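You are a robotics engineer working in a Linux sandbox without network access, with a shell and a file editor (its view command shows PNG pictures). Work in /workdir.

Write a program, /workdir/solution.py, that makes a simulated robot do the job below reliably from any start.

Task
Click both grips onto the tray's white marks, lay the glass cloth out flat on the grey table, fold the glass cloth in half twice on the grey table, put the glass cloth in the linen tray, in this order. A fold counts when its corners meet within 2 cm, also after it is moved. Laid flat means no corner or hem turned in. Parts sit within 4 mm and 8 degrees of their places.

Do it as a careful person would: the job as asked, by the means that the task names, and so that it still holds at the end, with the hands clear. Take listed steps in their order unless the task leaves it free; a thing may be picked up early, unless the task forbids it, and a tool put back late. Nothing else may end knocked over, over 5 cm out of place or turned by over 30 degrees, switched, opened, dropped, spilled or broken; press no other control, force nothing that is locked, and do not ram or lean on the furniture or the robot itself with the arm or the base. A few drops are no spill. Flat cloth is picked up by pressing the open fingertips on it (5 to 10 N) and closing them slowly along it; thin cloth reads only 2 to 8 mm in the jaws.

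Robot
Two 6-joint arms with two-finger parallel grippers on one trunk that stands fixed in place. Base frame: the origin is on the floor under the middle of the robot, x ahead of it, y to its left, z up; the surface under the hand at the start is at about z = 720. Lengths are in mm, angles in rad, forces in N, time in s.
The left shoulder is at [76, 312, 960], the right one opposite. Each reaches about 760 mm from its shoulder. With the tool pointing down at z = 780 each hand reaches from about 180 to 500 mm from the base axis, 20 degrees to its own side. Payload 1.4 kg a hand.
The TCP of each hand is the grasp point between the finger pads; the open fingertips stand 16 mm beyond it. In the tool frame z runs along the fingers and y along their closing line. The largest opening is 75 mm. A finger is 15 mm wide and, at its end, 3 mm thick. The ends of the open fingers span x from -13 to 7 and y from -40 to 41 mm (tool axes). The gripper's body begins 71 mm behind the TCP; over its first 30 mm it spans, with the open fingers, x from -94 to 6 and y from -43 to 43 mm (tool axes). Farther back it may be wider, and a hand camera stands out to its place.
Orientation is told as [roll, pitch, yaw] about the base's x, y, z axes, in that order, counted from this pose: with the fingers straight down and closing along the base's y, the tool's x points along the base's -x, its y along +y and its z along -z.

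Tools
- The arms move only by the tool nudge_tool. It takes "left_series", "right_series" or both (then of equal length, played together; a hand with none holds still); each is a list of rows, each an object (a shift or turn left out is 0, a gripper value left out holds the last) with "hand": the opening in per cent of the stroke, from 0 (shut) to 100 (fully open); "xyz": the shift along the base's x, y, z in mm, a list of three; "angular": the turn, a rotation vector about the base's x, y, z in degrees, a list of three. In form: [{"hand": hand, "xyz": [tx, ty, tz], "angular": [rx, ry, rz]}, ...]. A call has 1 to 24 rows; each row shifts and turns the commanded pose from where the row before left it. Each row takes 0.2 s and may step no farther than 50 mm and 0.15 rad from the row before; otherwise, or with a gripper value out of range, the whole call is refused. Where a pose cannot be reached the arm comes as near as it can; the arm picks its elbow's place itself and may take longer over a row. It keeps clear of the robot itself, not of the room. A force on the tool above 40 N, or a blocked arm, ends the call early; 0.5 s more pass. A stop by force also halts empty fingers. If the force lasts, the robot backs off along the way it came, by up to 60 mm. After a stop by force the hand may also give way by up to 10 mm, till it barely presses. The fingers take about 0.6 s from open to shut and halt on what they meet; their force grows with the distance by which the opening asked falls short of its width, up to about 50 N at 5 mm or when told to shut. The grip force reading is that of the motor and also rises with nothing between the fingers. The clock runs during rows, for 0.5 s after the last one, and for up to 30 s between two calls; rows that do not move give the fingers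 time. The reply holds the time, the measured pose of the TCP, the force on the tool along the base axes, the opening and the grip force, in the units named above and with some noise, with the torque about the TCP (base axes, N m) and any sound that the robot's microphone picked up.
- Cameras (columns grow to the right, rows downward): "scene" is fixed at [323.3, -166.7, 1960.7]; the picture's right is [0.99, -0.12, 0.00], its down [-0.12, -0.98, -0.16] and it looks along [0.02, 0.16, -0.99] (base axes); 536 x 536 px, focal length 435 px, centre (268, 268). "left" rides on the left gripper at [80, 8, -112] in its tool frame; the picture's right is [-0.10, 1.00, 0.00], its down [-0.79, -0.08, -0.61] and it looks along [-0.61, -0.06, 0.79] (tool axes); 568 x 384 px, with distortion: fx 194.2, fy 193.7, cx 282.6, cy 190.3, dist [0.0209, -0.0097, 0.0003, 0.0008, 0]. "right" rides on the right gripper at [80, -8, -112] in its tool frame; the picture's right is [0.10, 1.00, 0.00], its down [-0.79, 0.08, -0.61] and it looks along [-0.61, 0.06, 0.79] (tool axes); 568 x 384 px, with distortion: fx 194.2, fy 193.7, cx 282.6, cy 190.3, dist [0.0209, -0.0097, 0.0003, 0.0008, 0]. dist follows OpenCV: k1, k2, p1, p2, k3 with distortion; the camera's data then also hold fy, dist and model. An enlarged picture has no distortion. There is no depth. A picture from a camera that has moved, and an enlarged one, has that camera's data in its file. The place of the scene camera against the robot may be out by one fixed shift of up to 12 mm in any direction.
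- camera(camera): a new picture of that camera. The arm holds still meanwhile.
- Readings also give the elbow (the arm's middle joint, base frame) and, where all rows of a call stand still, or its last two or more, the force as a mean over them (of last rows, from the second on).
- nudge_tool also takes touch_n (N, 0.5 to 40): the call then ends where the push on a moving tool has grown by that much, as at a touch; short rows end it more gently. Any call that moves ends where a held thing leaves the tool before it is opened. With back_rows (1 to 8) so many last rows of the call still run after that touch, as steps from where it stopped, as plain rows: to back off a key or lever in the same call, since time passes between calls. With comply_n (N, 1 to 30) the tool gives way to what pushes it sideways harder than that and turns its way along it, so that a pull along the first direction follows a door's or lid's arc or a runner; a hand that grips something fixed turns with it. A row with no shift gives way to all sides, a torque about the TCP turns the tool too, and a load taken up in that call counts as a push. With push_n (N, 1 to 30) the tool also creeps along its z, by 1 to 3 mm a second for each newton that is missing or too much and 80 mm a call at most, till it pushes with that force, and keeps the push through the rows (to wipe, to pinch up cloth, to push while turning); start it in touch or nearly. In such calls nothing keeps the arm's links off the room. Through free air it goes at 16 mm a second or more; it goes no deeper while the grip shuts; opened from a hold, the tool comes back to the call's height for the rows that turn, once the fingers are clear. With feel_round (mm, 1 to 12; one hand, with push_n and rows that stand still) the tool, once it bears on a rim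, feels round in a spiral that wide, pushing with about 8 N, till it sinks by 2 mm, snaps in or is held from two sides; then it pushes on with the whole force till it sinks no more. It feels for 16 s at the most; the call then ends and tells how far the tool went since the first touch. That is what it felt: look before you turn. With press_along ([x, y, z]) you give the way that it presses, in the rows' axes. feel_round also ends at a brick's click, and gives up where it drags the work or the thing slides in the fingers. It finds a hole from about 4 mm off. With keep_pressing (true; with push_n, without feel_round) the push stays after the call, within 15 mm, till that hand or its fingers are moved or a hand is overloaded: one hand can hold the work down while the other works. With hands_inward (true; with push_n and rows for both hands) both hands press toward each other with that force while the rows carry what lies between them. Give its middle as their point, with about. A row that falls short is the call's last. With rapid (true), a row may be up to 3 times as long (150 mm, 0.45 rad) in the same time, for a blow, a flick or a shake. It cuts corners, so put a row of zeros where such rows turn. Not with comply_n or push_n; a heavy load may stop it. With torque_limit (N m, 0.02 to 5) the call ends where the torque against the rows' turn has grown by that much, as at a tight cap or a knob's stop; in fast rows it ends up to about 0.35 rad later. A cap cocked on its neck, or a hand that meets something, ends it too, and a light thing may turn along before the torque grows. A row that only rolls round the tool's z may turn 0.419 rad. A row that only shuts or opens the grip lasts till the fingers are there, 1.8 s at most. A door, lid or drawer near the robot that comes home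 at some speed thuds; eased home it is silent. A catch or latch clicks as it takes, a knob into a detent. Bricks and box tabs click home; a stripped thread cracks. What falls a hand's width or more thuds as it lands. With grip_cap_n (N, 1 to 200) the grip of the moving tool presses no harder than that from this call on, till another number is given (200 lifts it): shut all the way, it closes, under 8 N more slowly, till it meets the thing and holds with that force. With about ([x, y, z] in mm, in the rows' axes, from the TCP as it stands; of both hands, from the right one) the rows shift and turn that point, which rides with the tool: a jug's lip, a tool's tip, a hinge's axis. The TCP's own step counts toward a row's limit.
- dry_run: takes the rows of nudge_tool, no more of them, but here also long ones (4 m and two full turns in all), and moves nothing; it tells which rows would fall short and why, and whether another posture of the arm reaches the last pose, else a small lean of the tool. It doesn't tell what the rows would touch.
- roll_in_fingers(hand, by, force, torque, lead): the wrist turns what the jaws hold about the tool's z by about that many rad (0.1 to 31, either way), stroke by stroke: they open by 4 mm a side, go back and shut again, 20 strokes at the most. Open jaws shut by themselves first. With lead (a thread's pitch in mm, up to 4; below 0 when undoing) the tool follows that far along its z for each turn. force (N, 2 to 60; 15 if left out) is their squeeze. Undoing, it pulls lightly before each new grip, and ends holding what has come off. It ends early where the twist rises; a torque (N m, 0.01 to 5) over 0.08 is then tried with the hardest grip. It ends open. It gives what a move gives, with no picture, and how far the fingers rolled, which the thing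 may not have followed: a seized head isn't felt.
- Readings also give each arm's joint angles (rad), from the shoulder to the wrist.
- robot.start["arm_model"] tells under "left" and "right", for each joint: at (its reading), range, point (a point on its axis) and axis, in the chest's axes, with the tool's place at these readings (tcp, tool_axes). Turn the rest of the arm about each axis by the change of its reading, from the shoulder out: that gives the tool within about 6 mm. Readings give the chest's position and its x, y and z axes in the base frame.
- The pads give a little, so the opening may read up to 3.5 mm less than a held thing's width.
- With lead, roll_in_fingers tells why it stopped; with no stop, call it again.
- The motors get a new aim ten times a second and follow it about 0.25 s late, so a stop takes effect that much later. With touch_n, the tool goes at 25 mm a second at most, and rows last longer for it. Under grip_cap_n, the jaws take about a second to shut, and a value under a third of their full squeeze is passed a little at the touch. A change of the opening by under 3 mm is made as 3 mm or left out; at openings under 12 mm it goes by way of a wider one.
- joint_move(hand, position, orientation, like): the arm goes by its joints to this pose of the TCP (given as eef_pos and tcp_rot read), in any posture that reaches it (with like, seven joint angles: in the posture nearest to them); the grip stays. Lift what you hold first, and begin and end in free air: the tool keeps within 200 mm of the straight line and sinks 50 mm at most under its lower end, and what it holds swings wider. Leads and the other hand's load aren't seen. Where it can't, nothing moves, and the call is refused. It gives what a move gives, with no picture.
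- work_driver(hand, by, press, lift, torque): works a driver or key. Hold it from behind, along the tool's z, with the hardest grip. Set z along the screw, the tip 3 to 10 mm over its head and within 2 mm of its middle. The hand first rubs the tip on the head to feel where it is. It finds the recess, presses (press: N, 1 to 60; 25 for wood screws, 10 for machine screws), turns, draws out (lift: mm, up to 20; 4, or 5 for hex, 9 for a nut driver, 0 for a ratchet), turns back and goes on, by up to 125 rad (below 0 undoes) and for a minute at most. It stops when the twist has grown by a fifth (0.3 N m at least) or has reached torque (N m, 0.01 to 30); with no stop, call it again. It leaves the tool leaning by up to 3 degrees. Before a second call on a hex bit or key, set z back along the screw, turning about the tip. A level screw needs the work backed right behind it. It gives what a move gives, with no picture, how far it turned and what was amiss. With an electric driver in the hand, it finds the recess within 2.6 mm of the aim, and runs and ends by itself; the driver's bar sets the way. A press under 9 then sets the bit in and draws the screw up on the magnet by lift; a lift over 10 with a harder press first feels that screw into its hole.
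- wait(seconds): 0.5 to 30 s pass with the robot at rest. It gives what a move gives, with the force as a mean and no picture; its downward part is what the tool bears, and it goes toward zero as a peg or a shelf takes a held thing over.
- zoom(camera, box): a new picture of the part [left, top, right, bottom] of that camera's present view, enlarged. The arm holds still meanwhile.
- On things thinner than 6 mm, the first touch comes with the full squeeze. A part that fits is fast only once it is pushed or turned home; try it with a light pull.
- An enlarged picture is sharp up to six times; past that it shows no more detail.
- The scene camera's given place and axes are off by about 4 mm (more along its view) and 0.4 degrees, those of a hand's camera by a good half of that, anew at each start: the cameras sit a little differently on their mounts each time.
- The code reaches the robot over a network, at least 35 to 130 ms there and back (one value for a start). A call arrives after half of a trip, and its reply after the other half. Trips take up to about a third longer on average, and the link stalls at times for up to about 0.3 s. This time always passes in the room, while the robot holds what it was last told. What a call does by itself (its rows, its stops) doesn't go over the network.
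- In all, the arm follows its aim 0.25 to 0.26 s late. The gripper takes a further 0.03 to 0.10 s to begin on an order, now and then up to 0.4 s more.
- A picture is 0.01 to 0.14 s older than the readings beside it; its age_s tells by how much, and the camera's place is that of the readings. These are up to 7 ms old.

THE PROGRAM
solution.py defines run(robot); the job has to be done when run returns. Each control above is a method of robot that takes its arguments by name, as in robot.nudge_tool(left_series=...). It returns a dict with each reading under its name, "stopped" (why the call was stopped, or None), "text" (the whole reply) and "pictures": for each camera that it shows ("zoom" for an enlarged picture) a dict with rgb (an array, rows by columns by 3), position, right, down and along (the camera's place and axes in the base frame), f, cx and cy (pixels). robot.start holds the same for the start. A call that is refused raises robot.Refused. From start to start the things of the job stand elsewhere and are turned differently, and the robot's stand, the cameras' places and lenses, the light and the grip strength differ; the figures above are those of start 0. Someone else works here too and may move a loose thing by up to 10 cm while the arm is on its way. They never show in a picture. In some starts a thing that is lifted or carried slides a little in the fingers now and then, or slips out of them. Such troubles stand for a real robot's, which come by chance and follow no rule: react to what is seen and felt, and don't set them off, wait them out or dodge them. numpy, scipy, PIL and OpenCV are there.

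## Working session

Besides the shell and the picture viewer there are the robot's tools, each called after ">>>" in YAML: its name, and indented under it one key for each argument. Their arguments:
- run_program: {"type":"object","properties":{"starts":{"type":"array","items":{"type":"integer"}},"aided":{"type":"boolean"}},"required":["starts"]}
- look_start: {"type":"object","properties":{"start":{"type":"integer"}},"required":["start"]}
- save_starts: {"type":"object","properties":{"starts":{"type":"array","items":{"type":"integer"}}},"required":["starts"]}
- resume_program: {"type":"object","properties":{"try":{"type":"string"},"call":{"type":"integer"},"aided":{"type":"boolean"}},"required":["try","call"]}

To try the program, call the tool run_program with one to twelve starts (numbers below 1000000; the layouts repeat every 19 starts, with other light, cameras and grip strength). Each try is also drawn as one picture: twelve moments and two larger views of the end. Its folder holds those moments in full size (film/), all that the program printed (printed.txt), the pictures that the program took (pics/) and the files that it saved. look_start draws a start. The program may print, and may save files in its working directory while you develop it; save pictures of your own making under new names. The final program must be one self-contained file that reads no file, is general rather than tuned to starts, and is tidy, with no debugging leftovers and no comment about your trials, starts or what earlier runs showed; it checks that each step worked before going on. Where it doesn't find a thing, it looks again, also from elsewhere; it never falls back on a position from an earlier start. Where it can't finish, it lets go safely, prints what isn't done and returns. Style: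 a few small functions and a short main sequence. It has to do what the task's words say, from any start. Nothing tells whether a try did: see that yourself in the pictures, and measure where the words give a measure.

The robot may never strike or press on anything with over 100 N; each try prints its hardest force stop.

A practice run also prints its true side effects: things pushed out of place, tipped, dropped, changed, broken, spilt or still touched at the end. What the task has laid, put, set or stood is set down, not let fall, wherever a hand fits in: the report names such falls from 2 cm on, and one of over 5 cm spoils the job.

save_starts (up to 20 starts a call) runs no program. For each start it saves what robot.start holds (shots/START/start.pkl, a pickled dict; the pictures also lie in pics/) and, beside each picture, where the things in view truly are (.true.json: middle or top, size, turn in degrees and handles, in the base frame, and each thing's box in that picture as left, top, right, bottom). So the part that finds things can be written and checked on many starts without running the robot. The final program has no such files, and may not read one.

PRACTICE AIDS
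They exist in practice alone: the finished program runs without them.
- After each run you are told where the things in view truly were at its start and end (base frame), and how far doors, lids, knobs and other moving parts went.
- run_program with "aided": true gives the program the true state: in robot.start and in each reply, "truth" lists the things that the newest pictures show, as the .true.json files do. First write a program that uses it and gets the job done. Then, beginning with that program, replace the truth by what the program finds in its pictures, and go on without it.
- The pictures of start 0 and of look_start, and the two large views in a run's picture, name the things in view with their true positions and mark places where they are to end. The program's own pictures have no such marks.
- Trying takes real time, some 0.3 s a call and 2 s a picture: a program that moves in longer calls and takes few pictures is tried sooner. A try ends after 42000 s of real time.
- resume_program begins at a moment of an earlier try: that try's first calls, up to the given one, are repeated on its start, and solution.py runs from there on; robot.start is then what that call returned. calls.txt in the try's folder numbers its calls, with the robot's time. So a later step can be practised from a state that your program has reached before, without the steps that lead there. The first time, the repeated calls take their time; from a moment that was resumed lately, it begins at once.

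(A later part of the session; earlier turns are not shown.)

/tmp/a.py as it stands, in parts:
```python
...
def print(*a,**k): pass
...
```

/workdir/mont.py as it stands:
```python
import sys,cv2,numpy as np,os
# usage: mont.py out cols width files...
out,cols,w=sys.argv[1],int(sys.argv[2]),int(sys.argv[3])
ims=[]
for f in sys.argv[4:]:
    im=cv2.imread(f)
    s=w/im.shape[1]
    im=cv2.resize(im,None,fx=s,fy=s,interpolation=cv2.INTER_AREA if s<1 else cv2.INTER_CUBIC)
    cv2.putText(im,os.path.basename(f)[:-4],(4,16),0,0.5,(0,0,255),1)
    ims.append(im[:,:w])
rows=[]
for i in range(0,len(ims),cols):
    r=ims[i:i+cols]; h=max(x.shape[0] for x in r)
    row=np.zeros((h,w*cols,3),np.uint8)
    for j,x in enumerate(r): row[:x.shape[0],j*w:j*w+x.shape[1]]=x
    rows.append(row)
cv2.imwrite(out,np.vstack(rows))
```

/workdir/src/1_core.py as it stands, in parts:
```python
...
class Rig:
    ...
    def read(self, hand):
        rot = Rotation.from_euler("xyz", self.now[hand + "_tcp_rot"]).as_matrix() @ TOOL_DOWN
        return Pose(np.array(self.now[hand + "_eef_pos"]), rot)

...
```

```bash
cd /workdir; cat dev/f1.py | head -50
```

```text
STATES = {
 0: [0.00689, -0.00404, -0.00713, 0.03469, -0.01203, -0.05227, -0.00091, 0.00323, 0.00249, 0.02232, 0.03771, -0.03328, 2.75096, -3.23293, 0.3904],
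 9: [0.01133, -0.00254, 0.00293, 0.01339, -0.02272, 0.02784, -0.00551, 0.00347, -0.00515, 0.04974, 0.01699, -0.02762, -1.61899, 5.63935, 0.21074],
 17: [0.00038, -0.00282, -0.00323, -0.06381, -0.01329, 0.07439, -0.00961, -0.00132, -0.00182, -0.00823, 0.01173, 0.00875, 0.0765, -8.49927, -0.13416]}
def run(robot):
    rig = Rig(robot)
    restore(rig, STATES[ARGS])
    rig.aim = {h: Pose(rig.read(h).pos, rig.read(h).rot) for h in HANDS}
    tray = find_tray(rig, (NEAR, FAR))
    edge = min(tray.point(a, -125, 0)[1] for a in (-150, 150))
    try:
        cloth = Cloth(rig)
        first_fold(rig, cloth, cloth.flat_corners(), edge)
        cloth = Cloth(rig); dump(rig)
        second_fold(rig, cloth)
    except (Trouble, IndexError, TypeError) as t:
        builtins.print("FAILED", repr(t))
        let_go(rig, HANDS)
    print("   box", Cloth(rig).box())
    dump(rig)
```

```bash
cd /workdir && cat > dev/u13.py <<'E'
import glob,re,sys,itertools
import numpy as np
num=lambda s:[float(x) for x in re.findall(r'-?\d+\.?\d*',s)]
for run in sys.argv[1:]:
  for f in sorted(glob.glob(f'runs/{run}_start*/log.txt')):
    T=open(f).read()
    if 'STEP fold1' not in T or 'TRUE cloth' not in T: continue
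    a=T.split('STEP fold1')[1].split('STEP')[0].split('\n')
    o=f[5:-8]+' w'+str([num(l)[0] for l in a if 'pinched' in l][-2:])+' lop'+str([num(l) for l in a if 'lopsided' in l][-2:])
    for l in a:
        if l.startswith('   peek') and l.split()[1] not in ('pressed','gathered','pinched','opened'): o+=f" {l.split()[1]} {[int(x) for x in num(l.split('0-1 ')[1].split('3-2')[0])]} {[int(x) for x in num(l.split('3-2 ')[1])]}"
        if 'TRUE cloth' in l: c=np.array(eval(l[l.index('[['):l.index(']]')+2])); o+=f" END {(c[0]-c[1]).tolist()} {(c[3]-c[2]).tolist()}"
    print(o.replace(', ',','))
E
python3 dev/u13.py 185 187
```

```text
185_start103 w[2.0,2.0] lop[[63.5,-53.0],[65.2,-50.0]] hang [-26,6,-1] [-11,9,0] touch [-14,3,0] [-14,11,0] END [-5,5,2] [-9,9,3]
185_start104 w[2.2,2.2] lop[[66.3,-51.5],[65.5,-50.8]] hang [-59,-1,-5] [-9,10,-1] touch [-40,4,0] [-7,2,0] END [-16,0,1] [-7,1,2]
185_start112 w[2.2,2.2] lop[[62.0,-52.8],[64.3,-51.0]] hang [-32,2,0] [-2,5,0] touch [-20,2,0] [-5,2,0] END [-6,5,1] [-7,3,2]
185_start114 w[2.3,2.3] lop[[64.7,-51.5],[63.7,-50.7]] hang [-47,6,-5] [-8,4,-2] touch [-10,5,0] [-4,10,0] END [-7,6,2] [-9,4,2]
185_start115 w[2.1,2.1] lop[[65.7,-51.3],[63.5,-50.7]] hang [-31,4,-4] [-11,4,2] touch [-9,6,0] [-14,0,2] END [-7,5,2] [-10,3,2]
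185_start116 w[2.1,2.1] lop[[66.5,-51.7],[63.0,-50.5]] hang [-29,3,-3] [-5,4,-1] touch [-14,0,0] [-4,5,0] END [-11,1,1] [-8,3,2]
185_start117 w[2.2,2.2] lop[[65.0,-51.5],[63.5,-51.0]] hang [-26,2,-1] [-2,8,-2] touch [-18,0,0] [-7,5,0] END [-11,3,1] [-10,4,2]
185_start118 w[2.1,2.1] lop[[65.0,-54.0],[63.8,-52.8]] hang [-35,3,-4] [-7,3,-1] touch [-22,2,0] [-4,5,-1] END [-17,3,0] [-8,1,3]
185_start119 w[2.2,2.6] lop[[64.0,-51.5],[68.3,-48.7]] hang [-32,7,-2] [-3,7,1] touch [-23,0,0] [-20,8,3] END [-13,1,2] [-7,6,6]
185_start500 w[2.1,2.1] lop[[65.3,-50.5],[63.5,-49.8]] hang [-23,1,-4] [-17,6,1] touch [-13,3,0] [-10,6,1] END [-8,4,2] [-6,4,3]
185_start506 w[2.0,2.2] lop[[65.3,-51.8],[66.0,-51.5]] hang [-22,5,-2] [-3,6,-1] touch [-10,5,0] [-6,7,0] END [-7,6,2] [-9,6,2]
185_start511 w[2.2,2.2] lop[[63.5,-52.5],[66.0,-50.5]] hang [-25,2,-1] [-1,7,-2] touch [-11,3,0] [-4,9,0] END [-6,5,4] [-10,5,2]
187_start128 w[2.1,2.1] lop[[63.7,-53.2],[64.8,-51.2]] hang [-39,5,-5] [-2,6,-2] touch [-28,9,0] [-11,5,0] END [-12,5,1] [-10,6,2]
187_start129 w[2.1,2.1] lop[[63.7,-53.5],[64.8,-52.5]] hang [-25,5,-1] [-7,5,0] touch [-12,6,0] [-9,3,0] END [-9,5,2] [-7,4,3]
187_start130 w[2.1,2.1] lop[[65.3,-52.2],[67.2,-52.0]] hang [-26,3,-6] [-5,7,-2] touch [-33,7,0] [-5,7,0] END [-14,5,0] [-7,5,3]
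187_start131 w[2.2,2.2] lop[[62.5,-52.5],[64.8,-51.0]] hang [-27,5,-1] [-2,6,-1] touch [-11,6,0] [-4,11,0] END [-5,6,2] [-9,4,3]
187_start132 w[2.1,2.4] lop[[64.8,-51.7],[66.0,-49.0]] hang [-22,5,-4] [-7,4,1] touch [-19,4,0] [-7,2,0] END [-11,4,1] [-6,3,3]
187_start133 w[2.2,2.2] lop[[67.2,-53.0],[63.7,-52.0]] hang [-27,5,-4] [-7,2,-1] touch [-11,5,0] [-4,7,0] END [-10,5,1] [-10,3,3]
187_start134 w[2.1,2.3] lop[[66.3,-51.3],[64.5,-53.0]] hang [-38,2,-1] [-7,6,-2] touch [-8,4,0] [-10,6,0] END [-5,4,1] [-8,5,2]
187_start135 w[2.1,2.1] lop[[66.3,-51.5],[65.0,-50.5]] hang [-23,5,-3] [-8,4,-1] touch [-10,5,0] [-8,2,0] END [-9,6,2] [-9,4,2]
187_start136 w[2.2,2.7] lop[[66.3,-50.0],[64.0,-48.8]] hang [-29,5,-2] [-7,5,-2] touch [-24,1,0] [-3,7,0] END [-16,4,0] [-8,2,2]
187_start137 w[2.2,2.2] lop[[63.3,-52.0],[62.0,-52.7]] hang [-25,4,0] [-7,5,-1] touch [-12,6,0] [-8,4,0] END [-7,6,2] [-8,3,2]
187_start138 w[2.1,2.1] lop[[65.2,-51.5],[62.7,-51.0]] hang [-27,3,-2] [-1,7,-1] touch [-11,5,0] [-8,3,0] END [-9,4,2] [-7,3,3]
```

```bash
cd /workdir && cat > dev/u14.py <<'E'
import glob,sys,os,re
# the last askew picture and the cloth picture after fold 2
out=[]
for a in sys.argv[1:]:
    d='runs/'+a; F=sorted(glob.glob(d+'/d*.png')); T=open(d+'/log.txt').read()
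    pre,post=T.rsplit('STEP fold2',1); n=pre.count('TRUE cloth')
    c=[f for f in F if 'cloth' in f][n]; out+=[F[F.index(c)-1],c]
print(*out)
E
python3 mont.py m.png 4 480 $(python3 dev/u14.py 187_start128 185_start511 187_start131 187_start130 187_start135 185_start112 187_start137 187_start138)
```

```text
(no output)
```

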